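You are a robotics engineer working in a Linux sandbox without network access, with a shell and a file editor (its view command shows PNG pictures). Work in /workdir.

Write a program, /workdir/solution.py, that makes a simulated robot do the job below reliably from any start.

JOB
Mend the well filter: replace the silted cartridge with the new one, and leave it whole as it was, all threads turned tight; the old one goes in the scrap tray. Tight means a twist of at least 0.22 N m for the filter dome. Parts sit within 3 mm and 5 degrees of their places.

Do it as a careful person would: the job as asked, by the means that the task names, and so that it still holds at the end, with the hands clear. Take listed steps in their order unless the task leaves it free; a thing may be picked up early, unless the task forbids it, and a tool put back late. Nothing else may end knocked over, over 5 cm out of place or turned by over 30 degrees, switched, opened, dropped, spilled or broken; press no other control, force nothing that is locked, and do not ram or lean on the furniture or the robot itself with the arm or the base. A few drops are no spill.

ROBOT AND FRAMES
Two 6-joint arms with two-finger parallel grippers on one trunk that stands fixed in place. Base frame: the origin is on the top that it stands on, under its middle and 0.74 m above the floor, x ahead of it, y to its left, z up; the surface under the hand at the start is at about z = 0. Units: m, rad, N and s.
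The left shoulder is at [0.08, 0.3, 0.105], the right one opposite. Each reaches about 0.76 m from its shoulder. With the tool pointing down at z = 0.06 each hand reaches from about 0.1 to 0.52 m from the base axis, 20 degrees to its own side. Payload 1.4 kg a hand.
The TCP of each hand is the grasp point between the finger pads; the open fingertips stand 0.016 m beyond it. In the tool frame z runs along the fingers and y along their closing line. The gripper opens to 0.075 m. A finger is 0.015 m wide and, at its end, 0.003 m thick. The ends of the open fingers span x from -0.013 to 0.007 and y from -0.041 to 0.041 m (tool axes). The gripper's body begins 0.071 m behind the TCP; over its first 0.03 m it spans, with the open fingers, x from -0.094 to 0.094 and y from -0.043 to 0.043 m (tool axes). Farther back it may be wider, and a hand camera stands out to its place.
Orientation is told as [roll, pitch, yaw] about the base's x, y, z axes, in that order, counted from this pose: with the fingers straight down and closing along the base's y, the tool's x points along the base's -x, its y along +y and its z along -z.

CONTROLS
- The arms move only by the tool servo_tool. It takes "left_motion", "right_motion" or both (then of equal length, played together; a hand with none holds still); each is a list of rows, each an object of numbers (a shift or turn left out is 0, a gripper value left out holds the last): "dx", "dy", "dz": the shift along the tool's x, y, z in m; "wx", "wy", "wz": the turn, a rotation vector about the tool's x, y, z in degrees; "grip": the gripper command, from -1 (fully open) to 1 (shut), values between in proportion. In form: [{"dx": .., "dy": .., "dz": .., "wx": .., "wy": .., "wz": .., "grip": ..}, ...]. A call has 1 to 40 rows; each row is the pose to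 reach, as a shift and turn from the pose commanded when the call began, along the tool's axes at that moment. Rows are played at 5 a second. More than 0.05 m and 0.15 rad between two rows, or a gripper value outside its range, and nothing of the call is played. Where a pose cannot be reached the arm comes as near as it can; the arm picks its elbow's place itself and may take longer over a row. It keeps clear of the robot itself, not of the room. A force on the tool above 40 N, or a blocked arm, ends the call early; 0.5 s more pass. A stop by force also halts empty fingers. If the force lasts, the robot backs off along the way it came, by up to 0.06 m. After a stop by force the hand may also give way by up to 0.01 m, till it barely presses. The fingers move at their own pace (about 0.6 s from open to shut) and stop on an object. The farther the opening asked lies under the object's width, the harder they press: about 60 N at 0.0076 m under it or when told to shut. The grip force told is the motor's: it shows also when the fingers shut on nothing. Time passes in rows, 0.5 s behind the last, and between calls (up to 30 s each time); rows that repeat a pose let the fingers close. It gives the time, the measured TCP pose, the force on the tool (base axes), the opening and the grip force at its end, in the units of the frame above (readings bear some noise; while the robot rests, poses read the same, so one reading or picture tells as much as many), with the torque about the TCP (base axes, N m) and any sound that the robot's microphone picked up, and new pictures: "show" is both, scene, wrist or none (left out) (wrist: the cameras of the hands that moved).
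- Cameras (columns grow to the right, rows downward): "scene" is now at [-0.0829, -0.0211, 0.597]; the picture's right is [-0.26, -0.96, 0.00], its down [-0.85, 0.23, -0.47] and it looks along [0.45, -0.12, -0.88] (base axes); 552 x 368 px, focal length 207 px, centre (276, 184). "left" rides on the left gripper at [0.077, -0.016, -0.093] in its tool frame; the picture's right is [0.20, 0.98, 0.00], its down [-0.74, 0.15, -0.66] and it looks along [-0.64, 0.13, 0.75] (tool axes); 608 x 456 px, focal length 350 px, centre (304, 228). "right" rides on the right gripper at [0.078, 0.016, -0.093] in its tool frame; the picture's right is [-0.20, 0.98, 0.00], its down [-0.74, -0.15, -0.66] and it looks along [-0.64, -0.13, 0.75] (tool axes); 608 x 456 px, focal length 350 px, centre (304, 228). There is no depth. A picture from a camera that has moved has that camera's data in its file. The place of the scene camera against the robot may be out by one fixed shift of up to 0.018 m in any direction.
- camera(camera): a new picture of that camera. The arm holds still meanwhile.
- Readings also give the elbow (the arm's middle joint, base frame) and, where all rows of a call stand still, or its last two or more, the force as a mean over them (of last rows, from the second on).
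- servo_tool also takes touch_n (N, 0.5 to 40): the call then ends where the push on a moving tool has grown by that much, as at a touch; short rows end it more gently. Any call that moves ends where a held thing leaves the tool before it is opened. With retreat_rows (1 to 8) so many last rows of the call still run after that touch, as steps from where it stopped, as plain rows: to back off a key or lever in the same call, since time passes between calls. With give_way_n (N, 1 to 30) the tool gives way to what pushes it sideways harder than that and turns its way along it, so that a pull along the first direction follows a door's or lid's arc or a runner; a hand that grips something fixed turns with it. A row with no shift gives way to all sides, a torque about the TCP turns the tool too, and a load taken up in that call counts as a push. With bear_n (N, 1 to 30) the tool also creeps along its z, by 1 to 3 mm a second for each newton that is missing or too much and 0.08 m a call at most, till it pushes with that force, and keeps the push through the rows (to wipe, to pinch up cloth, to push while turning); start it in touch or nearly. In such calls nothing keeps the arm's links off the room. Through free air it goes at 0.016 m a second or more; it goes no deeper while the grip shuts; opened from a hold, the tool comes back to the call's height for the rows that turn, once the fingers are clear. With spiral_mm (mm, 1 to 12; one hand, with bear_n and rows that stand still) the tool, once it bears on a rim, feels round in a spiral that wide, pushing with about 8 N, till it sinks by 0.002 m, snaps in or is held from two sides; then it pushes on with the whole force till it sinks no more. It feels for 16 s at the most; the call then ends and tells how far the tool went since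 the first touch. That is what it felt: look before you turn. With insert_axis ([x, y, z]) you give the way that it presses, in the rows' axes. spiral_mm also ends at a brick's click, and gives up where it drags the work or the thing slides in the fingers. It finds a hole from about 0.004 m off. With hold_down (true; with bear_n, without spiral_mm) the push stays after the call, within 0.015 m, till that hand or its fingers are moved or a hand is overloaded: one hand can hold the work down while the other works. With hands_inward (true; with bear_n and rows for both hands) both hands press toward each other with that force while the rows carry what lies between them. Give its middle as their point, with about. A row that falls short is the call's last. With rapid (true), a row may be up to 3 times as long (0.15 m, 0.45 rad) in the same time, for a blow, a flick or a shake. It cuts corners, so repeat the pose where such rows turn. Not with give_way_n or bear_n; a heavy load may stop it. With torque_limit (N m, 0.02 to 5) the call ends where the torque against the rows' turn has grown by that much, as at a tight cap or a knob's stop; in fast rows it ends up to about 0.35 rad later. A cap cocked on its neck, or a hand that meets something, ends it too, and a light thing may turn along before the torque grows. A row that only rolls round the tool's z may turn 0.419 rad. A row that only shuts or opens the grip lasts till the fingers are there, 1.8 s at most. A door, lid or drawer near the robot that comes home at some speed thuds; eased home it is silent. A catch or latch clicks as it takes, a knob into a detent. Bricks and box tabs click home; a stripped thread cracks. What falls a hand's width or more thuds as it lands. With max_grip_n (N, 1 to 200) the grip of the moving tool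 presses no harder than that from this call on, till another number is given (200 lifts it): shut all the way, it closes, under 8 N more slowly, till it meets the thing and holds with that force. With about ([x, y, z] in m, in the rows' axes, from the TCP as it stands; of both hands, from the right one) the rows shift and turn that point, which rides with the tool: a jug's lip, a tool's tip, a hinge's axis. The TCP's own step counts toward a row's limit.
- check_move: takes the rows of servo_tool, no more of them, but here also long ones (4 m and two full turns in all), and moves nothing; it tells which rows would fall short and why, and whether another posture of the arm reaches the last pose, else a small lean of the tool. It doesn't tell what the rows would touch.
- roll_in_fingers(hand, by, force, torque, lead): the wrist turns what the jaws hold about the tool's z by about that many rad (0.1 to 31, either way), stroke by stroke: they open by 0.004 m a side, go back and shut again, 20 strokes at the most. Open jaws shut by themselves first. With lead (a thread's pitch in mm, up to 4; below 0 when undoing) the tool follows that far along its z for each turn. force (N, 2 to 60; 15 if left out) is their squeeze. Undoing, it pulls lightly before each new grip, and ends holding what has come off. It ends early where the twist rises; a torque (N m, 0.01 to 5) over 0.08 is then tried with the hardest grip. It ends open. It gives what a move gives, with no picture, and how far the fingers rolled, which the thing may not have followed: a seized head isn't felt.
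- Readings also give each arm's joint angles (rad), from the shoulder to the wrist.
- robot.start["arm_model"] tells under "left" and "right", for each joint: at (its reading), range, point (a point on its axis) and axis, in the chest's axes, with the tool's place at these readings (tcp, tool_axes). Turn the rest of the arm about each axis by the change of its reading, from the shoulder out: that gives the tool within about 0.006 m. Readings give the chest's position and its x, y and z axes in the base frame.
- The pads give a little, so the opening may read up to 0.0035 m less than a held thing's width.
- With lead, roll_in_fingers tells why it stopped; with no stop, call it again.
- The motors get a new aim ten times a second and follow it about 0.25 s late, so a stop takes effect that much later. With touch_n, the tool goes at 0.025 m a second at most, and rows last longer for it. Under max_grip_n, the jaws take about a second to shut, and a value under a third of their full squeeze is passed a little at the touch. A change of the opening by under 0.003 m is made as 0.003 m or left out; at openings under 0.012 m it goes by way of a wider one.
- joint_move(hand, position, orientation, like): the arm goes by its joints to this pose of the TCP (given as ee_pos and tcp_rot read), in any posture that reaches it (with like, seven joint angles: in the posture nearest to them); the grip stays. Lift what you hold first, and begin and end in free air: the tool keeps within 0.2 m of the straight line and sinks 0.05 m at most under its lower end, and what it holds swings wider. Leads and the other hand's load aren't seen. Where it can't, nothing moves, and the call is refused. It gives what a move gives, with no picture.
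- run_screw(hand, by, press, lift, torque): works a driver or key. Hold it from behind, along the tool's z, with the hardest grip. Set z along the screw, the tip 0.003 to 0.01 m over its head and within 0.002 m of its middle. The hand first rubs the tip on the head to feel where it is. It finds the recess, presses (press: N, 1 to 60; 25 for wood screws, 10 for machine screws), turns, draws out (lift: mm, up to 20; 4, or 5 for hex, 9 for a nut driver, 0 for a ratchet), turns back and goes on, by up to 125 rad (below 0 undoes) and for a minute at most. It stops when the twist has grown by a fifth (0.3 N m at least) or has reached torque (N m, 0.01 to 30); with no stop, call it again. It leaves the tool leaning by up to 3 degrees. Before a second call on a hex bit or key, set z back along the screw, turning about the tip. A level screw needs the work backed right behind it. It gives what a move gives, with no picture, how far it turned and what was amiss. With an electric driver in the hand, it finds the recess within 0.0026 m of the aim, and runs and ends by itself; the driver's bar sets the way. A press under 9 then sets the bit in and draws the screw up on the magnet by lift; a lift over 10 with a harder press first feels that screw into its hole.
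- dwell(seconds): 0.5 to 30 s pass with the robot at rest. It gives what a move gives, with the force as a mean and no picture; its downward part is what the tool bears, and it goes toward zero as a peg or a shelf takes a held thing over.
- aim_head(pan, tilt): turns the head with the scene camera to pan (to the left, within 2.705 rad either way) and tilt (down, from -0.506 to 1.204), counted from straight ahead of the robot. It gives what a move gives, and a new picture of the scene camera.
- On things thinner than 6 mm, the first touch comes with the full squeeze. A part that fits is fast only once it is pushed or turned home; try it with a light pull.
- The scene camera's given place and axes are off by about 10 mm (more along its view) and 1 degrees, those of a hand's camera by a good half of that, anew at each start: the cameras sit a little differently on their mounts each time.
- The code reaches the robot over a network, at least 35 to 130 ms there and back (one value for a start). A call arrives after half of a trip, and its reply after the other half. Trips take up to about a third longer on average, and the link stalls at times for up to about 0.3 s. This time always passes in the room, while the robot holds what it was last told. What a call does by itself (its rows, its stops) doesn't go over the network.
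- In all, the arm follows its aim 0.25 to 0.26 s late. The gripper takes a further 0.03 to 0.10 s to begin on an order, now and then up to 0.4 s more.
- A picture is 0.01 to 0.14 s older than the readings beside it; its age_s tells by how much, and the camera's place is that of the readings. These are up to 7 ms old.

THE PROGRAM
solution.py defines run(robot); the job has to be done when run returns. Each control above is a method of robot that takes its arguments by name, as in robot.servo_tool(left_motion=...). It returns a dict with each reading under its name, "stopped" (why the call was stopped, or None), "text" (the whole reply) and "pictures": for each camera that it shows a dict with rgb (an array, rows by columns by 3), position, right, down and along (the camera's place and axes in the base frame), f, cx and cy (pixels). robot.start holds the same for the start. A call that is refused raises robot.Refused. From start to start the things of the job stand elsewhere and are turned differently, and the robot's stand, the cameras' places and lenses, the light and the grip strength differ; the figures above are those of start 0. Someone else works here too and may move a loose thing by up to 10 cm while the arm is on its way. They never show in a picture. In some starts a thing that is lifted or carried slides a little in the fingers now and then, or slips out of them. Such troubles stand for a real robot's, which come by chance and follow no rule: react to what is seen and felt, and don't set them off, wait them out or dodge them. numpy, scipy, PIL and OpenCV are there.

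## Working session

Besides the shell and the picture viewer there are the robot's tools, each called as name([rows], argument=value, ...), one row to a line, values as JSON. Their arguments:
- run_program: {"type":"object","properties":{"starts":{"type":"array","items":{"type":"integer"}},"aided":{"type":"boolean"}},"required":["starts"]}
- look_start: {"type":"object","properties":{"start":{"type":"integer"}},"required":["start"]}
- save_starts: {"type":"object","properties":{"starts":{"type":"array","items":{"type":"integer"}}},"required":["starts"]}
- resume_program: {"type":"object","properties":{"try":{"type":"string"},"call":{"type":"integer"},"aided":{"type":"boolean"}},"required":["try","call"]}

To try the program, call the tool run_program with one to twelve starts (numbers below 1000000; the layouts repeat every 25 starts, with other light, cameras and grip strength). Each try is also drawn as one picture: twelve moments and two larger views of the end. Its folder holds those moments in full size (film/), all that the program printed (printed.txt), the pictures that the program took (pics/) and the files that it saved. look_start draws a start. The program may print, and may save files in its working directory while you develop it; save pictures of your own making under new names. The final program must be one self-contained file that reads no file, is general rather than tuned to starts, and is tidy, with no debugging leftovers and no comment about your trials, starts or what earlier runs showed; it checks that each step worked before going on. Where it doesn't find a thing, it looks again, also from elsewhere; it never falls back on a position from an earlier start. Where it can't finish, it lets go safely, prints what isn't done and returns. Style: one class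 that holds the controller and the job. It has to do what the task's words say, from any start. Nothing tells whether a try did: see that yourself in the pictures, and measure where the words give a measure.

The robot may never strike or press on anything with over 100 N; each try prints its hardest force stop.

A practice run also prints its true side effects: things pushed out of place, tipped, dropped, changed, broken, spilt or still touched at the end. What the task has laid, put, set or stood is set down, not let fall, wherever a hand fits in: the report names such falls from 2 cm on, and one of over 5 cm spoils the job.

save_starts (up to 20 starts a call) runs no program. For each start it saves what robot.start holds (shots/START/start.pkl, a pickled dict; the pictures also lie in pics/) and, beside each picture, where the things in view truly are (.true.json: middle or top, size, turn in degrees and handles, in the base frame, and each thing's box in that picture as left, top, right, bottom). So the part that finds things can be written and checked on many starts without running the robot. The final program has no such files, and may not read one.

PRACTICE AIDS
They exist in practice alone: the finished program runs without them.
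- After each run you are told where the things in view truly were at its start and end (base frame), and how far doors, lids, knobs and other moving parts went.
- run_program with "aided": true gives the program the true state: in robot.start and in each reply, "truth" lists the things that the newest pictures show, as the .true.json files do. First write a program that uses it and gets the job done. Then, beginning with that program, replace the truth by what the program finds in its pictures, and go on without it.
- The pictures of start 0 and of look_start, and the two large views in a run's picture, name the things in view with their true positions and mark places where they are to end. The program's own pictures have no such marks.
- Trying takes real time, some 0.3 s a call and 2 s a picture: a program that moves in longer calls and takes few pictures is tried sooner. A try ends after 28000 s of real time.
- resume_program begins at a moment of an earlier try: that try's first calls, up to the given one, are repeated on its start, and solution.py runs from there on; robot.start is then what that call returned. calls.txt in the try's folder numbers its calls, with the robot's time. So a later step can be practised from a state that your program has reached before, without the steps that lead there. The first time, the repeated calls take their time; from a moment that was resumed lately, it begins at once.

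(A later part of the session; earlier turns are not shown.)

```bash
cd /workdir; wc -l src/*.py; cat src/a_head.py src/b_arm.py
```

```text
  254 src/a_head.py
  153 src/b_arm.py
  269 src/b_vision.py
  243 src/c_motion.py
  417 src/d_job.py
 1336 total
"""Replaces the cartridge of a well filter.

The dome is unscrewed and set aside, and so is the screen with its bung. The silted
cartridge goes into the scrap tray, the new one takes its seat, and screen and dome
go back on. The scene camera finds things roughly. The hand cameras fit the things'
outlines, and the same fit estimates how far each arm truly is from where its motors
read it. Poses are 4 x 4 matrices in the base frame; a thing's origin is its foot.
"""
from contextlib import suppress
from types import SimpleNamespace as Record

import cv2
import numpy as np
from scipy.linalg import block_diag
from scipy.ndimage import map_coordinates
from scipy.spatial import ConvexHull
from scipy.spatial.transform import Rotation

MM, DEG = 1e-3, np.pi / 180
UP = np.array([0.0, 0.0, 1.0])
DOWNWARD = np.diag([-1.0, 1.0, -1.0, 1.0])
JOINTS = [0, 1, 3, 4, 5, 6]
BLUE, PALE, STEEL, DARK, RED, BROWN, SHADE = range(7)


# ---------------------------------------------------------------- rigid motions

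def pose(shift=(0, 0, 0), turn=(0, 0, 0)):
    """The 4 x 4 pose of a shift and a rotation vector."""
    result = np.eye(4)
    result[:3, :3] = cv2.Rodrigues(np.array(turn, float))[0]
    result[:3, 3] = shift
    return result


def framed(position, axes):
    """The pose with this position and these three axes."""
    result = pose(position)
    result[:3, :3] = Rotation.from_matrix(np.transpose(axes)).as_matrix()
    return result


def upright(point, yaw=0.0):
    return pose(point, yaw * UP)


def raised(place, height):
    return pose(height * UP) @ place


def turned(place, turn, pivot):
    """A pose turned by a rotation vector about a point."""
    return pose(pivot, turn) @ pose(-np.asarray(pivot)) @ place


def gap(start, end):
    """The shift and the rotation vector from one pose to another."""
    turn = Rotation.from_matrix(end[:3, :3] @ start[:3, :3].T).as_rotvec()
    return end[:3, 3] - start[:3, 3], turn


def blend(start, end, share):
    shift, turn = gap(start, end)
    return pose(shift * share) @ turned(start, turn * share, start[:3, 3])


def between(start, end, step):
    """Even steps on the straight way from one pose to another."""
    shift, turn = gap(start, end)
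    count = int(max(norm(shift) / step, norm(turn) / 0.11)) + 1
    return [blend(start, end, k / count) for k in range(1, count + 1)]


def direction(heading):
    return np.array([np.cos(heading), np.sin(heading), 0])


def hand_pose(point, heading, tilt):
    """The tool at a point, with its fingers tilted from straight down toward a heading."""
    return upright(point, heading) @ pose(turn=(0, -tilt, 0)) @ DOWNWARD


def apply(place, points):
    return points @ np.swapaxes(place[..., :3, :3], -1, -2) + place[..., None, :3, 3]


def norm(vectors):
    return np.linalg.norm(vectors, axis=-1)


def wrap(angle, period=2 * np.pi):
    return (angle + period / 2) % period - period / 2


def yaw_of(place):
    """The direction at right angles to a pose's y axis, seen from above."""
    return np.arctan2(-place[0, 1], place[1, 1])


def ramp(values, low, high):
    return np.clip((values - low) / (high - low), 0, 1)


def grid(*axes):
    return np.stack(np.meshgrid(*axes, indexing="ij"), -1).reshape(-1, len(axes))


def span(half, step):
    return np.arange(-round(half / step), round(half / step) + 1) * step


def standing(rows):
    """Upright poses from rows of x, y, z and yaw."""
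    result = np.tile(np.eye(4), (len(rows), 1, 1))
    result[:, :3, :3] = Rotation.from_rotvec(rows[:, 3:] * UP).as_matrix()
    result[:, :3, 3] = rows[:, :3]
    return result


# ---------------------------------------------------------------- shapes (in mm)

def box(xs, ys, zs):
    return grid(xs, ys, zs)


def prism(radius, bottom, top, count=24):
    angles = np.arange(count) * 2 * np.pi / count
    return np.array([(radius * np.cos(a), radius * np.sin(a), z) for a in angles for z in (bottom, top)])


def line(start, end, outward, material, step=3.0):
    """Edge samples: point, tangent, outward direction and the material inside."""
    start, end = np.array(start, float), np.array(end, float)
    count = max(2, int(norm(end - start) / step))
    tangent = (end - start) / norm(end - start)
    return [(*(start + (end - start) * (k + 0.5) / count), *tangent, *outward, material) for k in range(count)]


def polygon(corners, material, step=3.0):
    corners = np.array(corners, float)
    samples = []
    for start, end in zip(corners, np.roll(corners, 1, 0)):
        outward = (start + end) / 2 - corners.mean(0)
        samples += line(start, end, outward / norm(outward), material, step)
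    return samples


def plate(x, y, z, length, width, material, step=3.0):
    signs = (1, 1), (1, -1), (-1, -1), (-1, 1)
    return polygon([(x + i * length / 2, y + j * width / 2, z) for i, j in signs], material, step)


def disc(x, y, z, radius, material, count):
    angles = np.arange(count) * 2 * np.pi / count
    return [(x + radius * c, y + radius * s, z, -s, c, 0, c, s, 0, material)
            for c, s in zip(np.cos(angles), np.sin(angles))]


def drum(radius, bottom, top, material, ends=(-1, 1), step=3.0):
    """Silhouette samples of a cylinder: radius, height, share of the arc, end and material."""
    heights = np.arange(bottom + step / 2, top, step)
    shares = np.linspace(-0.92, 0.92, int(2.9 * radius / step))
    return ([(radius, z, side, 0, material) for z in heights for side in (-1, 1)]
            + [(radius, top if end > 0 else bottom, share, end, material) for end in ends for share in shares])


def arc(radius, height):
    """Samples of the near half of a ring round a cylinder."""
    return drum(radius, height, height, SHADE, [-1])


def shape(solids, edges=(), drums=(), grip=0, stride=8, period=0):
    """A thing as convex solids, fixed edges and silhouettes that move with the eye.

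    grip is the height at which it is held, stride the step of a search for it, and
    period the turn in degrees after which it looks the same, 0 for a round thing.
    """
    edges, drums, corners = np.reshape(edges, (-1, 10)), np.reshape(drums, (-1, 5)), np.vstack(solids) * MM
    planes = [np.unique(ConvexHull(np.multiply(s, MM)).equations.round(7), axis=0) for s in solids]
    return Record(planes=planes, corners=corners, radius=norm(corners[:, :2]).max(), height=corners[:, 2].max(),
                  grip=grip * MM * UP, stride=stride * MM, period=period * DEG,
                  edges=edges[:, :9] * ([MM] * 3 + [1] * 6), drums=drums[:, :4] * [MM, MM, 1, 1],
                  material=np.r_[edges[:, 9], drums[:, 4]].astype(int))


def outline(form, eyes):
    """Points, tangents and outward directions of a shape's edges, seen from each eye."""
    radius, height, share, end = form.drums.T
    x, y, z = eyes.T[:, :, None]
    half = np.arccos(np.minimum(radius / np.hypot(x, y), 1))
    angle = np.arctan2(y, x) + np.where(end * (z - height) > 0, np.pi + share * (np.pi - half), share * half)
    c, s, level = np.cos(angle), np.sin(angle), abs(end)
    columns = radius * c, radius * s, height, -s * level, c * level, 1 - level, c, s, end
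    fixed = np.broadcast_to(form.edges, (len(eyes), *form.edges.shape))
    return np.split(np.concatenate([fixed, np.stack(np.broadcast_arrays(*columns), -1)], 1), 3, -1)


def distance(form, points):
    """A lower bound of the distance from points, in the shape's frame, to its solids."""
    return np.min([(points @ p[:, :3].T + p[:, 3]).max(-1) for p in form.planes], 0)


def blocks(form, eye, points, shrink=0.8 * MM):
    """Whether the shape lies between the eye and each of the points."""
    blocked = np.zeros(len(points), bool)
    for planes in form.planes:
        start = planes[:, :3] @ eye + planes[:, 3] + shrink
        rate = (points - eye) @ planes[:, :3].T + 1e-12
        crossing = -start / rate
        blocked |= np.where(rate < 0, crossing, 0).max(1).clip(0) < np.where(rate > 0, crossing, 1).min(1).clip(max=1)
    return blocked


def cartridge(material, core):
    return shape([prism(24, 0, 68.8)], disc(0, 0, 68.7, *core, 24) + disc(0, 0, 68.2, 23.9, SHADE, 36),
                 drum(23.9, 1, 67.8, material), grip=58)


def finger_section(z, back, outer):
    return box((back, 7), (0, outer), (z,))


SHAPES = {
    "filter": shape(
        [box((-110, 110), (-60, 60), (0, 14)), prism(41, 14, 50), prism(35, 50, 63),
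         box((-106, 106), (-12, 12), (20, 47)), box((-226, -154), (-60, 10), (0, 22))],
        plate(0, -52, 14, 130, 12.2, PALE) + [s for x in (-72, 72) for s in plate(x, -32, 14, 26.2, 12.2, PALE)]
        + [s for x in (-98, 98) for y in (-48, 48) for s in disc(x, y, 14, 3.9, STEEL, 10)],
        drum(43.6, 14.5, 15, BLUE, [-1]) + drum(41.1, 22, 49.7, BLUE, [1]) + drum(34.1, 63, 63.5, BLUE, [1]),
        stride=10, period=360),
    "dome": shape(
        [prism(41, 0, 14), prism(35.8, 14, 75), box((-26, 26), (-6, 6), (75, 96))],
        plate(0, 0, 95.3, 54.1, 12, SHADE) + plate(0, 0, 76.8, 54.6, 12.4, SHADE),
        drum(41.5, 2, 12, BLUE, []) + drum(41, 12, 12.6, BLUE, [1]) + drum(35.8, 70.1, 74.1, BLUE), grip=97),
    "screen": shape([prism(28.2, 0, 60)], disc(0, 0, 59.8, 28.2, STEEL, 48),
                    drum(27.9, 0, 45, SHADE, [-1]) + arc(28, 5) + arc(28, 52)
                    + [s for k in range(6) for s in arc(27.5, 17.5 + 5.6 * k)[::2]], grip=50),
    "bung": shape([prism(8, 0, 12), prism(22, 12, 16), prism(9, 16, 32)], (),
                  drum(21.75, 11.4, 16.1, DARK) + arc(21.8, 16.3) + drum(9.1, 16, 31.3, DARK, [1], 1) + arc(9, 31),
                  grip=35, stride=6),
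    "old cartridge": cartridge(BROWN, (12, STEEL)),
    "new cartridge": cartridge(PALE, (9.5, DARK)),
    "tray": shape([box((-95, 95), (-70, 70), (0, 35))],
                  plate(0, 0, 35, 190, 140, RED, 8) + plate(0, 0, 0, 186, 136, RED, 8), stride=22, period=180),
    "leaflet": shape([np.vstack([box((-210, 210), (-97, 97), (0,)), box((-210, 210), (45, 60), (265,))])],
                     polygon([(-210, -96, 0), (210, -96, 0), (210, 55, 265), (-210, 55, 265)], PALE, 30),
                     stride=35, period=360),
    "finger": shape(
        [np.vstack([finger_section(15, -3, 2), finger_section(-10, -25, 6)]),
         np.vstack([finger_section(-10, -25, 6), finger_section(-55, -55, 23), finger_section(-71, -55, 27)])],
        line((7.3, 2.5, 12), (7.35, 5.3, -4), (0, 1, 0), DARK, 2) + line((7.75, 9.3, -20), (8, 19.5, -45), (0, 1, 0), DARK)
        + line((-6.7, -0.5, 11), (-29.2, 0.3, -15), (0, -1, 0), DARK)
        + line((5.4, 0.7, 16), (5.4, 2.3, 16), (1, 0, 1), DARK, 0.25)),
}


# Heights of the parts' feet in the filter (the bung's in the screen), and what each must clear to come off.
SEATS = {"dome": 0.053, "screen": 0.04, "bung": 0.049, "old cartridge": 0.028, "new cartridge": 0.028}
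CLEAR_HEIGHT = {"dome": 0.122, "screen": 0.098, "bung": 0.101, "old cartridge": 0.064, "new cartridge": 0.064}
WIDTHS = {"dome": 0.0125, "screen": 0.055, "bung": 0.017, "old cartridge": 0.046, "new cartridge": 0.046}
SQUEEZE = {"dome": 200, "screen": 50, "bung": 40, "old cartridge": 45, "new cartridge": 45}
LEAD, THREAD_ANGLE = 3 * MM / (2 * np.pi), 6 * np.pi
THREAD_START = SEATS["dome"] + LEAD * THREAD_ANGLE
TIGHT = 0.9  # N m as the motors read it, which leaves room for their friction

# The score from which a search counts as a find, the clarity that will do for a fit where edges
# are faint, and the extra room left round roughly known things.
CLEARLY = {"filter": 0.28, "leaflet": 0.35, "tray": 0.3, "new cartridge": 0.65, "old cartridge": 0.3,
           "dome": 0.3, "screen": 0.3, "bung": 0.4}
FAINT = {"screen": 0.15, "bung": 0.2}
DOUBT = {"leaflet": 20 * MM, "tray": 5 * MM}

# How far a thing may be from its recorded pose: shifts along and turns about its own axes.
FIXED = np.full(6, 1e-5)
SEATED = np.r_[1.5 * MM, 1.5 * MM, 1.5 * MM, 1 * DEG, 1 * DEG, 1e-5]
TURNING = np.r_[1 * MM, 1 * MM, 1 * MM, 0.3 * DEG, 0.3 * DEG, 2 * DEG]
LOOSE = np.r_[4 * MM, 4 * MM, 1e-5, 1e-5, 1e-5, 2 * DEG]
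ROUGH = np.r_[12 * MM, 12 * MM, 1e-5, 1e-5, 1e-5, 4 * DEG]

# Calibration views of the filter: swing and tilt in degrees, distance behind it and height.
VIEWS = [(0, 15, 0.07, 0.2), (40, 10, 0.07, 0.18), (70, 5, 0.06, 0.18), (0, 25, 0.07, 0.18),
         (-40, 10, 0.07, 0.18), (-70, 5, 0.06, 0.18), (0, 10, 0.04, 0.19)]
SWINGS = np.array([0, 15, -15, 30, -30, 50, -50, 70, -70, 90, -90]) * DEG
TILTS = np.array([10, 3, 16, 19, 22, 25, 28, 34, 40, -5]) * DEG
ELBOW_BEND = 45 * DEG  # a straighter arm strays from where its motors read it

ROW = "dx", "dy", "dz", "wx", "wy", "wz"
FRICTION = np.array([0.04, 0.1, 0.15, 0.5, 0.4, 0.55]) * DEG
POLE = np.c_[np.linspace((0, 0, 0.01), (-0.16, 0, 0.31), 10), [0.055] + [0.028] * 9]

# Spheres round the gripper's body, camera and wrist, in the tool frame: x, y, z and radius.
HAND = np.vstack([np.c_[grid((-78, -39, 0, 39, 78), (-27, 27), (-88,)), np.full(10, 19)],
                  [(80, 0, -100, 34), (40, 0, -115, 25), (-44, 0, -125, 45), (-44, 0, -175, 45)]]) * MM
FINGER = np.array([(1, 1, 13, 4), (-3, 2, 3, 6), (-16, 3, -12, 8), (0, 5, -14, 7), (-32, 8, -32, 10),
                   (-3, 8, -32, 9), (-45, 14, -55, 14), (-8, 14, -55, 14)]) * MM

# Standard deviations of an arm's errors: joint offsets, sag, its stand, its camera's
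# mount, and what is left over at one posture.
ARM_SPREAD = np.r_[[2 * DEG] * 6, [1 * DEG] * 3, 15 * MM, 15 * MM, 6 * MM, 0.5 * DEG, 0.5 * DEG, 3 * DEG,
                   [4.5 * MM] * 3, [0.6 * DEG] * 3, [0.7 * MM] * 3, [0.2 * DEG] * 3]


class FilterService:
    """The controller of the robot and the steps of the job."""

    def __init__(self, robot):
        self.robot = robot
        self.pivot = np.zeros(3)
        self.things, self.dome_yaw = {}, 0.0
        self.arms = [self.describe_arm(side) for side in ("left", "right")]
        self.gaze, self.overviews = robot.start["head pan, tilt"], []
        self.take_readings(robot.start)
        for arm in self.arms:
            arm.aim, arm.sense = arm.q, np.zeros(6)

    # ------------------------------------------------------------ the arms and their errors

    def describe_arm(self, side):
        start = self.robot.start
        model, picture = start["arm_model"][side], start["pictures"][side]
        chest = framed(start["chest position"], start["chest axes"])
        axes = np.array(model["axis"])[JOINTS] @ chest[:3, :3].T
        camera = framed(picture["position"], [picture[axis] for axis in ("right", "down", "along")])
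        zero, limits = np.array(model["at"])[JOINTS], np.array(model["range"])[JOINTS].T
        limits[0, 2] = ELBOW_BEND
        return Record(side=side, zero=zero, q=zero, rest=zero, limits=limits,
                      points=apply(chest, np.array(model["point"])[JOINTS]), axes=axes / norm(axes)[:, None],
                      tcp=chest @ framed(model["tcp"], model["tool_axes"]),
                      mount=np.linalg.inv(self.reading(start, side)) @ camera,
                      errors=np.zeros(len(ARM_SPREAD)), cov=np.diag(ARM_SPREAD ** 2), calibrated=False)

    @staticmethod
    def reading(reply, side):
        turn = Rotation.from_euler("xyz", reply[side + "_tcp_rot"]).as_rotvec()
        return pose(reply[side + "_ee_pos"], turn) @ DOWNWARD

    def take_readings(self, reply):
        """Takes over the joint angles; what was learnt of a posture fades as the arm leaves it."""
        self.reply = reply
        for arm in self.arms:
            angles = np.array(reply[arm.side + "_joint angles"])[JOINTS]
            q = self.correct(arm, angles, self.chain(arm, angles)[0], self.reading(reply, arm.side))
            keep = np.r_[np.ones(21), np.full(6, np.exp(-norm(q - arm.q) / 0.5))]
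            arm.errors = arm.errors * keep
            arm.cov = arm.cov * np.outer(keep, keep) + np.diag((1 - keep ** 2) * ARM_SPREAD ** 2)
            arm.q, arm.width = q, reply[arm.side + "_grip_width"]

    @staticmethod
    def chain(arm, q):
        """The tool's pose at these joint angles, with a point on each joint's axis and the axes."""
        place, points, axes = np.eye(4), [], []
        for point, axis, angle in zip(arm.points, arm.axes, q - arm.zero):
            points.append(place[:3, :3] @ point + place[:3, 3])
            axes.append(place[:3, :3] @ axis)
            link = pose(point, axis * angle)
            link[:3, 3] -= link[:3, :3] @ point
            place = place @ link
        return place @ arm.tcp, np.array(points), np.array(axes)

    def correct(self, arm, q, now, goal):
        """One Newton step of the joints that takes the tool from one pose toward another."""
        tool, points, axes = self.chain(arm, q)
        jacobian = np.vstack([np.cross(axes, tool[:3, 3] - points).T, 0.2 * axes.T])
        shift, turn = gap(now, goal)
        step = jacobian.T @ np.linalg.solve(jacobian @ jacobian.T + 1e-6 * np.eye(6), np.r_[shift, 0.2 * turn])
        return q + step * min(1, 0.5 / (abs(step).max() + 1e-9))

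    def stand(self, arm, errors=None):
        """Where this arm's base frame truly lies, with the filter taken as fixed."""
        errors = arm.errors if errors is None else errors
        return turned(pose(errors[9:12]), errors[12:15], self.pivot)

    def tool(self, arm=None, q=None, errors=None):
        """The true pose of an arm's tool."""
        arm = arm or self.arm
        q, errors = arm.q if q is None else q, arm.errors if errors is None else errors
        tool, points, axes = self.chain(arm, q)
        levers = np.cross(axes, tool[:3, 3] - points)[:, 2] / 0.3
        true_q = q + errors[:6] + np.r_[0, errors[6:9], 0, 0] * levers
        return self.stand(arm, errors) @ self.chain(arm, true_q)[0] @ pose(errors[21:24], errors[24:27])

    def solve(self, arm, goal, q=None):
        """The joint angles that bring the tool truly to a pose, or None."""
        q = arm.q if q is None else q
        back = np.linalg.inv(self.stand(arm))
        for _ in range(16):
            q, before = self.correct(arm, q, back @ self.tool(arm, q), back @ goal), q
            if abs(q - before).max() < 2e-3:
                return q
        return None

    def fingers(self, arm, width=None):
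        """The poses of the two fingers in the tool frame; one is the other's mirror image."""
        finger = pose((0, (arm.width if width is None else width) / 2, 0))
        return finger, np.diag([1.0, -1, 1, 1]) @ finger

    def spheres(self, arm, q, width=None):
        """Centres and radii of spheres that cover an arm and its hand."""
        tool, (_, points, axes) = self.tool(arm, q), self.chain(arm, q)
        crook = points[2] + 0.24 * np.cross(points[3] - points[2], axes[2])
        bones = (points[1], points[2], 7), (crook, points[3], 7), (points[4], points[5], 2)
        links = apply(self.stand(arm), np.vstack([np.linspace(*bone) for bone in bones]))
        hand = np.vstack([HAND[:, :3]] + [apply(f, FINGER[:, :3]) for f in self.fingers(arm, width)])
        radii = np.r_[np.full(len(links), 42 * MM), HAND[:, 3], FINGER[:, 3], FINGER[:, 3]]
        return np.vstack([links, apply(tool, hand)]), radii
```

```bash
cd /workdir; cat src/b_vision.py
```

```text
    # ------------------------------------------------------------ pictures

    def develop(self, picture, arm=None):
        """A picture with its material maps, judged against the colour of the bench."""
        rgb = cv2.GaussianBlur(picture["rgb"].astype(np.float32), (0, 0), 0.7)
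        red, green, blue = np.moveaxis(np.log(rgb + 8), -1, 0)
        cool, tint = blue - red, green - 0.6 * red - 0.4 * blue
        bench = (cool > -1.1) & (cool < -0.38)
        cool, tint, light = (c - np.median(c[bench]) for c in (cool, tint, green))
        blue, red = ramp(cool, 0.75, 1.1), ramp(-tint, 0.2, 0.35)
        steel = ramp(cool, 0.12, 0.36) * (1 - blue)
        dark = ramp(cool - 0.35 * light, 0.18, 0.48) * ramp(-light, 0.1, 0.45) * (1 - blue)
        brown = ramp(-cv2.GaussianBlur(tint, (0, 0), 1), 0.025, 0.07) * (1 - red) * (1 - steel)
        maps = blue, steel * (1 - dark), steel, dark, red, brown, 0 * red
        given = framed(picture["position"], [picture[axis] for axis in ("right", "down", "along")])
        shot = Record(rgb=rgb, maps=np.array(maps), light=light, arm=arm, given=given, f=picture["f"],
                      centre=np.array([picture["cx"], picture["cy"]]) - 0.5)
        shot.open = self.unhidden(shot)
        return shot

    def camera(self, shot, errors=None):
        if shot.arm is None:
            return shot.given
        errors = shot.arm.errors if errors is None else errors
        return self.tool(shot.arm, errors=errors) @ shot.arm.mount @ pose(errors[15:18], errors[18:21])

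    @staticmethod
    def pixels(shot, points):
        return points[..., :2] / np.maximum(points[..., 2:], 1e-3) * shot.f + shot.centre

    @staticmethod
    def sample(image, pixels, *layer):
        where = np.broadcast_arrays(*layer, pixels[..., 1], pixels[..., 0])
        return map_coordinates(image, where, order=1, mode="nearest")

    def unhidden(self, shot):
        """The pixels of a picture that the robot doesn't cover."""
        mask = np.zeros(shot.rgb.shape[:2], np.uint8)
        mask[2:-2, 2:-2] = 1
        view = np.linalg.inv(self.camera(shot))
        if shot.arm:
            mask[-50:] = 0
            for finger in self.fingers(shot.arm):
                corners = self.pixels(shot, apply(view @ self.tool(shot.arm) @ finger, SHAPES["finger"].corners))
                for part in (corners[:8], corners[8:]):
                    cv2.fillConvexPoly(mask, cv2.convexHull(part.round().astype(np.int32)), 0)
        balls = np.vstack([POLE] + [np.c_[self.spheres(arm, arm.q)] for arm in self.arms if arm is not shot.arm])
        for centre, radius in zip(apply(view, balls[:, :3]), balls[:, 3]):
            if centre[2] > 0.05:
                size = (radius + 6 * MM) * shot.f * norm(centre) / centre[2] ** 2
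                cv2.circle(mask, self.pixels(shot, centre).round().astype(int), int(min(size, 200)), 0, -1)
        return mask

    def project(self, shot, form, places):
        """A shape's edge samples at poses in the camera's frame: points, pixels and outward normals."""
        eyes = -np.einsum("kji,kj->ki", places[:, :3, :3], places[:, :3, 3])
        points, tangents, outwards = outline(form, eyes)
        seen = apply(places, points)
        pixels = self.pixels(shot, seen)
        along, out = (self.pixels(shot, apply(places, points + 1e-4 * d)) - pixels for d in (tangents, outwards))
        normals = along[..., ::-1] * [1, -1] / (norm(along)[..., None] + 1e-12)
        return seen, pixels, normals * np.sign((normals * out).sum(-1, keepdims=True))

    def contrast(self, shot, name, places, reach=4 * MM):
        """For each pose, how well a thing's materials end at its edges in a picture."""
        form, view, scores = SHAPES[name], np.linalg.inv(self.camera(shot)), []
        for batch in np.array_split(places, len(places) // 1000 + 1):
            seen, pixels, normals = self.project(shot, form, view @ batch)
            step = normals * np.maximum(reach * shot.f / np.maximum(seen[..., 2:], 0.05), 1.5)
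            inside, outside = (self.sample(shot.maps, pixels + side * step, form.material) for side in (-1, 1))
            valid = (self.sample(shot.open, pixels) > 0) & (seen[..., 2] > 0.03) & (form.material != SHADE)
            expected = np.maximum(valid.sum(1), 0.6 * (form.material != SHADE).sum())
            scores.append(((inside - outside) * valid).sum(1) / expected)
        return np.concatenate(scores)

    def search(self, shot, name, centre, extent, yaws=None):
        """The best upright pose of a thing round a point, from coarse to fine, and its score."""
        form = SHAPES[name]
        step, turn = form.stride, form.stride / form.radius
        yaws = yaws or np.arange(0, form.period + 1e-6, turn)
        rows = grid(span(extent, step), span(extent, step), [0], yaws) + np.r_[centre, 0]
        rows = rows[self.plausible(shot, name, rows[:, :3])]
        if not len(rows):
            return pose(centre), 0
        offsets = grid([-1, 0, 1], [-1, 0, 1], [0], [-1, 0, 1] if form.period else [0])
        for keep in (30, 12, 6, 1):
            scores = self.contrast(shot, name, standing(rows), max(step, 4 * MM))
            best = rows[np.argsort(-scores)[:keep]]
            step, turn = step / 2, turn / 2
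            rows = np.unique((best[:, None] + offsets * [step, step, 0, turn]).reshape(-1, 4).round(6), axis=0)
        return standing(best)[0], scores.max()

    def plausible(self, shot, name, points):
        """Which of the points are in the picture, within the arms' range and not taken by another thing."""
        seen = apply(np.linalg.inv(self.camera(shot)), points + SHAPES[name].corners.mean(0))
        free = (seen[:, 2] > 0.04) & (abs(self.pixels(shot, seen) - shot.centre) < shot.centre).all(1)
        free &= np.min([norm(points - arm.points[0]) for arm in self.arms], 0) < 0.6 + SHAPES[name].radius
        if points[0, 2] < 0.01:
            for other in set(self.things) - {name, "tray"}:
                if self.things[other].on is None:
                    free &= distance(SHAPES[other], apply(np.linalg.inv(self.where(other)), points)) > 5 * MM
        return free

    def agreement(self, shot, name, places, blur):
        """For each pose, how well a picture's edges of any colour run along those of a thing and its load."""
        down, right = np.gradient(np.log(shot.rgb + 8), axis=(0, 1))
        slopes = right + 1j * down
        grain = (slopes ** 2).sum(-1) / ((abs(slopes) ** 2).sum(-1) + 0.04 ** 2) * shot.open
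        grain = np.array([cv2.GaussianBlur(part, (0, 0), blur) - cv2.GaussianBlur(part, (0, 0), 8)
                          for part in (grain.real, grain.imag)])
        view, back, scores = np.linalg.inv(self.camera(shot)), np.linalg.inv(self.where(name)), []
        for part in (name, *self.stack(name)):
            _, pixels, normals = self.project(shot, SHAPES[part], view @ places @ back @ self.where(part))
            x, y = np.moveaxis(normals, -1, 0)
            scores.append(self.sample(grain, pixels, 0) * (x * x - y * y) + self.sample(grain, pixels, 1) * 2 * x * y)
        return np.hstack(scores).mean(1)

    def find_in_hand(self, shot, name):
        """Searches the ways a thing can have slid and pitched in the fingers, small changes first."""
        tool, thing = self.tool(), self.things[name]
        steps = np.array([1.5 * MM, 0.8 * MM, 1.5 * MM, 2.5 * DEG])
        rows = grid(span(9 * MM, steps[0]), [0], span(16 * MM, steps[2]) + 9 * MM, span(15 * DEG, steps[3]))
        offsets = grid(*[[-1, 0, 1]] * 4)
        for keep, blur in (25, 2), (8, 1.2), (3, 0.7), (1, 0.7):
            places = np.array([tool @ pose(row[:3], (0, row[3], 0)) @ thing.place for row in rows])
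            scores = self.agreement(shot, name, places, blur) - abs(rows) @ [3, 3, 1, 0.15]
            best = np.argsort(-scores)[:keep]
            steps = steps * [0.6, 0.8, 0.6, 0.6]
            rows = np.unique((rows[best, None] + offsets * steps).reshape(-1, 4).round(6), axis=0)
        if scores.max() > 0.08:
            thing.place = np.linalg.inv(tool) @ places[best[0]]
        return scores.max()

    def rib_turn(self, shot):
        """How far the dome's rib is seen turned from its recorded pose."""
        form, turns = SHAPES["dome"], span(np.pi / 2, 1.5 * DEG)
        places = np.linalg.inv(self.camera(shot)) @ self.where("dome") @ standing(grid([0], [0], [0], turns))
        _, pixels, normals = (values[:, form.material == SHADE] for values in self.project(shot, form, places))
        inside, outside = (self.sample(shot.light, pixels + side * normals) for side in (-1.5, 1.5))
        blue = self.sample(shot.maps[BLUE], pixels - 2 * normals) * self.sample(shot.open, pixels)
        return turns[(abs(inside - outside).clip(max=0.25) * blue).sum(1).argmax()]

    def bare(self, shot, point, radius=0.055):
        """Whether a picture shows nothing but the bench round a point."""
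        offsets = grid(span(radius, 0.005), span(radius, 0.005), [0])
        seen = apply(np.linalg.inv(self.camera(shot)), point + offsets[norm(offsets) < radius])
        pixels = self.pixels(shot, seen)
        covered = self.sample(shot.maps[[BLUE, STEEL, DARK, RED]].max(0), pixels) > 0.5
        return (covered | (self.sample(shot.open, pixels) == 0)).mean() < 0.08

    def over_tray(self, shot, name):
        """Whether a picture shows nothing but the tray under and round the held thing."""
        view, radius = np.linalg.inv(self.camera(shot)), SHAPES[name].radius / MM + 7
        seen = apply(view @ upright(self.where(name)[:3, 3] * [1, 1, 0]), prism(radius, 0, 35, 36) * MM)
        pixels = self.pixels(shot, seen)
        wider = view @ self.where(name) @ np.diag([1.2, 1.2, 1.1, 1]) @ pose(-3 * MM * UP)
        shown = self.in_sight(shot, seen, pixels, [(name, wider)]) & (self.sample(shot.open, pixels) > 0)
        return shown.any() and (self.sample(shot.maps[RED], pixels[shown]) > 0.3).mean() > 0.9

    def edge_shifts(self, shot, pixels, normals, material, reach, sharp):
        """How far along its normal each edge is seen, and how clearly its material ends there."""
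        steps = span(reach.max() + 2, 0.5)
        lines = pixels[:, None] + steps[:, None] * normals[:, None]
        profile = self.sample(shot.maps, lines, material[:, None])
        drop = profile[:, :-6] - profile[:, 6:]
        strength, least = drop, 0.3
        if sharp:
            colours = np.stack([self.sample(shot.rgb[..., k], lines) for k in range(3)], -1)
            strength, least = norm(colours[:, 2:-4] - colours[:, 4:-2]), 6
        before, middle, after = strength[:, :-2], strength[:, 1:-1], strength[:, 2:]
        nearness = (steps[4:-4] / reach[:, None]) ** 2
        merit = np.where((middle > before) & (middle >= after) & (middle > least) & (nearness <= 1),
                         middle * np.exp(-nearness), 0)
        best = np.arange(len(pixels)), merit.argmax(1)
        bend = (before - 2 * middle + after)[best] - 1e-9
        shifts = steps[4:-4][best[1]] + np.clip(0.25 * (before - after)[best] / bend, -0.25, 0.25)
        return shifts, merit[best] > 0, drop[:, len(steps) // 2 - 3].clip(0)

    # ------------------------------------------------------------ where things are

    def note(self, name, place, on=None):
        """Records a thing's pose: on the bench, in the "hand", or on another thing."""
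        self.things[name] = Record(place=place, on=on)

    def set_on(self, name, place, on=None):
        """Records that a thing stands at a pose of the base frame, on the bench or on another thing."""
        self.note(name, np.linalg.inv(self.where(on)) @ place if on else place, on)

    def stack(self, name):
        """The things that rest on a thing."""
        above = [other for other, thing in self.things.items() if thing.on == name]
        return above + [upper for other in above for upper in self.stack(other)]

    def where(self, name, tool=None, nudges=None):
        thing, pivot = self.things[name], pose(SHAPES[name].grip)
        place = thing.place
        if nudges and name in nudges:
            place = place @ pivot @ nudges[name] @ np.linalg.inv(pivot)
        if thing.on == "hand":
            return (self.tool() if tool is None else tool) @ place
        return self.where(thing.on, tool, nudges) @ place if thing.on else place

    def fit(self, shot, spreads, needed):
        """Fits outlines to a hand's picture, which refines the arm's errors and the things' poses.

        spreads gives six standard deviations for each thing to be fitted. Nothing is changed
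        unless the needed ones are clearly seen.
        """
        arm, size = shot.arm, len(ARM_SPREAD)
        prior = np.r_[arm.errors, np.zeros(6 * len(spreads))]
        cov = block_diag(arm.cov, np.diag(np.concatenate(list(spreads.values())) ** 2))

        def nudges(state):
            return {name: pose(*row) for name, row in zip(spreads, state[size:].reshape(-1, 2, 3))}

        def bodies(state):
            tool, moved = self.tool(arm, errors=state[:size]), nudges(state)
            places = [self.where(name, tool, moved) for name in self.things]
            places += [tool @ moved.get("finger", np.eye(4)) @ finger for finger in self.fingers(arm)]
            return np.linalg.inv(self.camera(shot, state[:size])) @ places

        names = [*self.things, "finger", "finger"]
        rates = np.array([bodies(prior + step) for step in 1e-5 * np.eye(len(prior))]) @ np.linalg.inv(bodies(prior))
        rates = np.concatenate([rates[..., :3, 3], rates[..., [2, 0, 1], [1, 2, 0]]], -1) / 1e-5
        state, information, clarity = prior, np.linalg.inv(cov), {}
        for narrowing in (1, 0.7, 0.5, 0.3, 0.15, 0.05, 0, 0, 0):
            places, terms = bodies(state), []
            for k, name in enumerate(names):
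                if name not in spreads:
                    continue
                seen, pixels, normals = (a[0] for a in self.project(shot, SHAPES[name], places[k:k + 1]))
                visible = self.in_sight(shot, seen, pixels, zip(names, places))
                seen, pixels, normals, material = (a[visible] for a in (seen, pixels, normals, SHAPES[name].material))
                clarity[name] = 0
                if len(seen) < 10:
                    continue
                gradient = np.c_[normals * shot.f, -((pixels - shot.centre) * normals).sum(1)] / seen[:, 2:]
                rows = np.c_[gradient, np.cross(seen, gradient)] @ rates[:, k].T
                reach = np.clip(2.5 * narrowing * np.sqrt((rows @ cov * rows).sum(1)), 2.5, 25)
                shifts, found, drop = self.edge_shifts(shot, pixels, normals, material, reach, narrowing == 0)
                clarity[name] = drop.sum() / max((material != SHADE).sum(), 25)
                terms.append(np.c_[rows, shifts + rows @ (state - prior), reach][found])
            if not terms:
                return False
            terms = np.vstack(terms)
            rows, shifts, reach = terms[:, :-2], terms[:, -2], terms[:, -1]
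            for scale in (1, 0.4, 0.2):
                misfit = (shifts - rows @ (state - prior)) / (scale * reach)
                weighted = rows.T / (1 + misfit ** 2) / (0.6 * reach) ** 2
                posterior = np.linalg.inv(information + weighted @ rows)
                state = prior + posterior @ weighted @ shifts
        self.clarity = clarity
        if any(clarity[name] < FAINT.get(name, 0.3) for name in needed):
            return False
        arm.errors, arm.cov = state[:size], posterior[:size, :size]
        for name, nudge in nudges(state).items():
            if name in self.things and name != "filter":
                pivot = pose(SHAPES[name].grip)
                self.things[name].place = self.things[name].place @ pivot @ nudge @ np.linalg.inv(pivot)
        return True

    def in_sight(self, shot, seen, pixels, bodies):
        """Which points, given in the camera's frame, are in the picture with nothing in front."""
        height, width = shot.open.shape
        visible = (seen[:, 2] > 0.02) & (pixels > 3).all(1) & (pixels < [width - 4, height - 55]).all(1)
        for name, place in bodies:
            back = np.linalg.inv(place)
            visible[visible] = ~blocks(SHAPES[name], back[:3, 3], apply(back, seen[visible]))
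        return visible
```

```bash
cd /workdir; cat src/c_motion.py
```

```text
    # ------------------------------------------------------------ moving

    def call(self, control, **arguments):
        self.take_readings(getattr(self.robot, control)(**arguments))
        return self.reply

    def play(self, targets, grip=None, **options):
        """Takes the motors through joint targets and tells whether nothing stopped them.

        The aim keeps its lead over the motors and takes up the friction of each joint that reverses.
        """
        arm = self.arm
        aims, lead = [arm.aim], arm.aim - arm.q - FRICTION * arm.sense
        for before, q in zip([arm.q, *targets], targets):
            arm.sense = np.where(abs(q - before) > 0.08 * DEG, np.sign(q - before), arm.sense)
            aim = np.clip(q + lead + FRICTION * arm.sense, *(arm.limits + [[0.015], [-0.015]]))
            shift, turn = gap(self.chain(arm, aims[-1])[0], self.chain(arm, aim)[0])
            aims += list(np.linspace(aims[-1], aim, int(max(norm(shift) / 0.042, norm(turn) / 0.135)) + 2)[1:])
        for first in range(0, len(aims) - 1, 40):
            start, *places = (self.chain(arm, aim)[0] for aim in aims[first:first + 41])
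            steps = (gap(np.eye(4), np.linalg.inv(start) @ place) for place in places)
            rows = [dict(zip(ROW, np.r_[shift, turn / DEG].tolist()), **({"grip": grip} if grip else {}))
                    for shift, turn in steps]
            reply = self.call("servo_tool", **{arm.side + "_motion": rows}, **options)
            stopped = reply["stopped"] or "out of reach" in reply["text"]
            arm.aim, arm.sense = (arm.q, np.zeros(6)) if stopped else (aims[first + len(rows)], arm.sense)
            self.mind_load()
            if stopped:
                return False
        return True

    def load(self):
        """The thing that the fingers hold, or None."""
        return next((name for name, thing in self.things.items() if thing.on == "hand"), None)

    def holds(self, name):
        return abs(self.arm.width - WIDTHS[name]) < 4 * MM

    def mind_load(self):
        """Breaks off if the load has left the fingers, and records it where it will have landed."""
        name = self.load()
        if name and not self.holds(name):
            place = self.where(name)
            if norm((place[:3, 3] - self.pivot)[:2]) < 0.015:
                self.set_on(name, self.seat(name), "filter")
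            else:
                self.set_on(name, raised(place, -place[2, 3]))
            raise RuntimeError(f"the {name} slipped out of the fingers")

    def posture(self, arm, goal, q=None, lean=0.0, margin=0.04):
        """Joint angles within the limits for a pose, which may lean outward to be reached, or None."""
        axis = np.cross(direction(self.bearing(arm, goal[:3, 3])), UP)
        angle = 0.0
        while angle <= lean:
            found = self.solve(arm, turned(goal, axis * angle, goal[:3, 3]), q)
            excess = 0.1 if found is None else max((found - arm.limits[1]).max(), (arm.limits[0] - found).max()) + margin
            if excess <= 0:
                return found
            angle += max(0.4 * excess, 0.3 * DEG)
        return None

    def postures(self, places, lean):
        """Joint angles for one pose after another, or None if any is out of reach."""
        found = [self.arm.q]
        for place in places:
            found.append(self.posture(self.arm, place, found[-1], lean))
            if found[-1] is None:
                return None
        return found[1:]

    def follow(self, places, lean=12 * DEG, **options):
        targets = self.postures(places, lean)
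        if targets is None:
            raise RuntimeError("a pose is out of the arm's reach")
        return self.play(targets, **options)

    def glide(self, goal, step=0.02, **options):
        return self.follow(between(self.tool(), goal, step), **options)

    def slide(self, goal, stage=0.015, **options):
        """Goes straight and slowly to a pose in stages, each of which makes up for what the last one missed."""
        return all(self.glide(place, 3 * MM, **options) for place in between(self.tool(), goal, stage))

    def bear(self, rows=3, **options):
        """Lets the hand creep straight down till something bears it; returns how far it sank."""
        before = self.tool()
        self.play([self.arm.q] * rows, bear_n=8, insert_axis=(-before[2, :3]).tolist(), **options)
        return before[2, 3] - self.tool()[2, 3]

    def sink(self, goal, stage):
        """Goes down to a pose; tells whether it got there. Friction can feign a touch, so each is tried."""
        for _ in range(8):
            if self.slide(goal, stage, touch_n=10):
                return True
            if self.bear() < 4 * MM:
                break
        return False

    def settle(self, goal, point=(0, 0, 0), tolerance=0.8 * MM):
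        """Goes to a pose and makes one point of the tool frame exact, by the big joints, which stick least."""
        arm = self.arm
        self.glide(goal, 4 * MM)
        for _ in range(4):
            here, there = (apply(place, np.array([point]))[0] for place in (self.tool(), goal))
            if not tolerance < norm(there - here) < 8 * MM:
                break
            _, points, axes = self.chain(arm, arm.q)
            step = np.linalg.solve(np.cross(axes[:3], here - points[:3]).T, there - here)
            self.play([arm.q + np.r_[step, 0, 0, 0]])

    def squeeze(self, force):
        """Shuts the fingers with this force, or opens them wide for 0."""
        if force:
            self.play([self.arm.q] * 4, grip=1, max_grip_n=force)
        else:
            self.play([self.arm.q] * 2, grip=-1)

    # ------------------------------------------------------------ keeping clear

    @staticmethod
    def bearing(arm, point):
        return np.arctan2(*(point - arm.points[0])[1::-1])

    def root(self, name):
        """What a thing rests on in the end: the "hand", or the lowest thing of its stack."""
        while name != "hand" and self.things[name].on:
            name = self.things[name].on
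        return name

    def clearance(self, arm, q, ignore=()):
        """The least gap between an arm at these joint angles, with what it holds, and all else."""
        centres, radii = (values[1:] for values in self.spheres(arm, q))
        own = len(centres) - len(HAND) - 2 * len(FINGER)
        for name in self.stack("hand"):
            corners = apply(self.where(name, self.tool(arm, q)), SHAPES[name].corners)
            centres, radii = np.vstack([centres, corners]), np.r_[radii, np.zeros(len(corners))]
        gaps = [(centres[:, 2] - radii).min() + 15 * MM]
        for name in self.things:
            if self.root(name) not in ("hand", *ignore):
                local = apply(np.linalg.inv(self.where(name)), centres)
                gaps.append((distance(SHAPES[name], local) - radii).min() - DOUBT.get(name, 0))
        for other in self.arms:
            first = own if other is arm else 0
            balls, sizes = (values[:2] for values in self.spheres(arm, q)) if first else self.spheres(other, other.rest)
            balls = np.vstack([balls, apply(self.stand(other), other.points[:1]), POLE[:, :3]])
            sizes = np.r_[sizes, 0.05, POLE[:, 3]]
            gaps.append((norm(centres[first:, None] - balls) - radii[first:, None] - sizes).min() - 8 * MM)
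        return min(gaps)

    def route(self, goal, height, dip):
        """Poses up, round the arm's stand at a height, and down; dip draws the middle toward the stand."""
        ends, foot = (self.tool(), goal), self.arm.points[0] * [1, 1, 0]
        tops = [raised(end, height - end[2, 3]) for end in ends]
        bearings = [self.bearing(self.arm, end[:3, 3]) for end in ends]
        first, last = (np.linalg.inv(upright(foot, bearing)) @ top for bearing, top in zip(bearings, tops))
        sweep, radius = wrap(bearings[1] - bearings[0]), max(first[0, 3], last[0, 3])
        count = int(max(abs(sweep) * max(radius / 0.025, 9), dip / 0.008, len(between(first, last, 0.025)))) + 1
        across = []
        for share in np.linspace(0, 1, count + 1)[1:]:
            place = blend(first, last, share)
            place[0, 3] = max(place[0, 3] - dip * np.sin(np.pi * share), min(place[0, 3], 0.15))
            across.append(upright(foot, bearings[0] + sweep * share) @ place)
        return between(ends[0], tops[0], 0.02), across, between(tops[1], goal, 0.02)

    def travel(self, goal):
        """Goes to a pose by the lowest way that is clear; tells whether there is one."""
        floor, best = max(self.tool()[2, 3], goal[2, 3]), (5 * MM, None)
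        for rise, dip in grid([0, 0.02, 0.04, 0.07, 0.1, 0.14], [0, 0.06, 0.13]):
            up, across, down = self.route(goal, floor + rise, dip)
            targets = self.postures(up + across + down, 25 * DEG)
            if targets is not None:
                room = min(self.clearance(self.arm, q) for q in targets[len(up) - 1:len(up + across)])
                best = max(best, (room - 0.05 * rise, targets), key=lambda entry: entry[0])
                if room > 18 * MM:
                    break
        if best[1] is None:
            return False
        return self.play(best[1] + best[1][-1:])

    def go(self, goal):
        if not (self.travel(goal) or self.travel(goal)):
            raise RuntimeError("there is no clear way for the arm")

    @staticmethod
    def hovering(arm, heading=0.0, radius=0.29, height=0.21, tilt=17 * DEG):
        """A pose well above the bench; as it stands, the arm's place of rest."""
        return hand_pose(arm.points[0] * [1, 1, 0] + radius * direction(heading) + height * UP, heading, tilt)

    def nearest_arm(self):
        return min(self.arms, key=lambda arm: norm(arm.points[0] - self.pivot))

    def use(self, arm):
        """Makes an arm the working one, and lets the other rest."""
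        if arm is not self.arm:
            self.go(self.hovering(self.arm))
            self.arm.rest, self.arm = self.arm.q, arm

    def approach(self, arm, name, place, tilt, headings=None):
        """The merit and the heading of the best way to hold a thing that stands at a place."""
        point = apply(place, SHAPES[name].grip[None])[0]
        bearing, rise = self.bearing(arm, point), self.headroom(name, place) - 10 * MM
        ignore = [self.root(name)] if self.root(name) != "filter" else []
        ignore += [other for other in ("filter", "tray") if self.stands_in(other, place)]
        best = -np.inf, None
        for heading in bearing + SWINGS if headings is None else headings:
            cost = 6 * MM * abs(wrap(heading - bearing)) + 12 * MM * abs(tilt - 10 * DEG)
            if 20 * MM - cost < best[0]:
                continue
            low = self.posture(arm, hand_pose(point, heading, tilt), arm.zero, margin=0.09)
            high = None if low is None else self.posture(arm, hand_pose(point + rise * UP, heading, tilt), low, 0, 0.06)
            if high is not None:
                room = min(20 * MM, *(self.clearance(arm, q, ignore) for q in (low, high)))
                if room > 2 * MM and room - cost > best[0]:
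                    best = room - cost, heading
        return best

    def stands_in(self, name, place):
        local = apply(np.linalg.inv(self.where(name)), place[None, :3, 3])
        return distance(SHAPES[name], local)[0] < 1 * MM

    def headroom(self, name, place):
        """How far a thing has to rise from a place to be free of what is round it."""
        top = CLEAR_HEIGHT[name] if self.stands_in("filter", place) else 0.035 if self.stands_in("tray", place) else 0.012
        return top + 12 * MM - place[2, 3]

    def plan(self, name, target):
        """The arm, the hand's tilt and its heading for taking a thing from where it is to a target."""
        place, options = self.where(name), []
        for arm in self.arms:
            ribs = None
            if name == "dome":
                bearing = self.bearing(arm, place[:3, 3])
                ribs = [bearing + wrap(yaw_of(place) - bearing, np.pi)]
            for tilt in TILTS:
                merit, heading = self.approach(arm, name, place, tilt, ribs)
                if heading is not None:
                    merit += self.approach(arm, name, target, tilt)[0] - 12 * MM * (arm is not self.arm)
                    options.append((merit, arm, tilt, heading))
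        merit, *choice = max(options, key=lambda option: option[0], default=(-np.inf,))
        if merit == -np.inf:
            raise RuntimeError(f"no hand can take the {name} where it has to go")
        return choice
```

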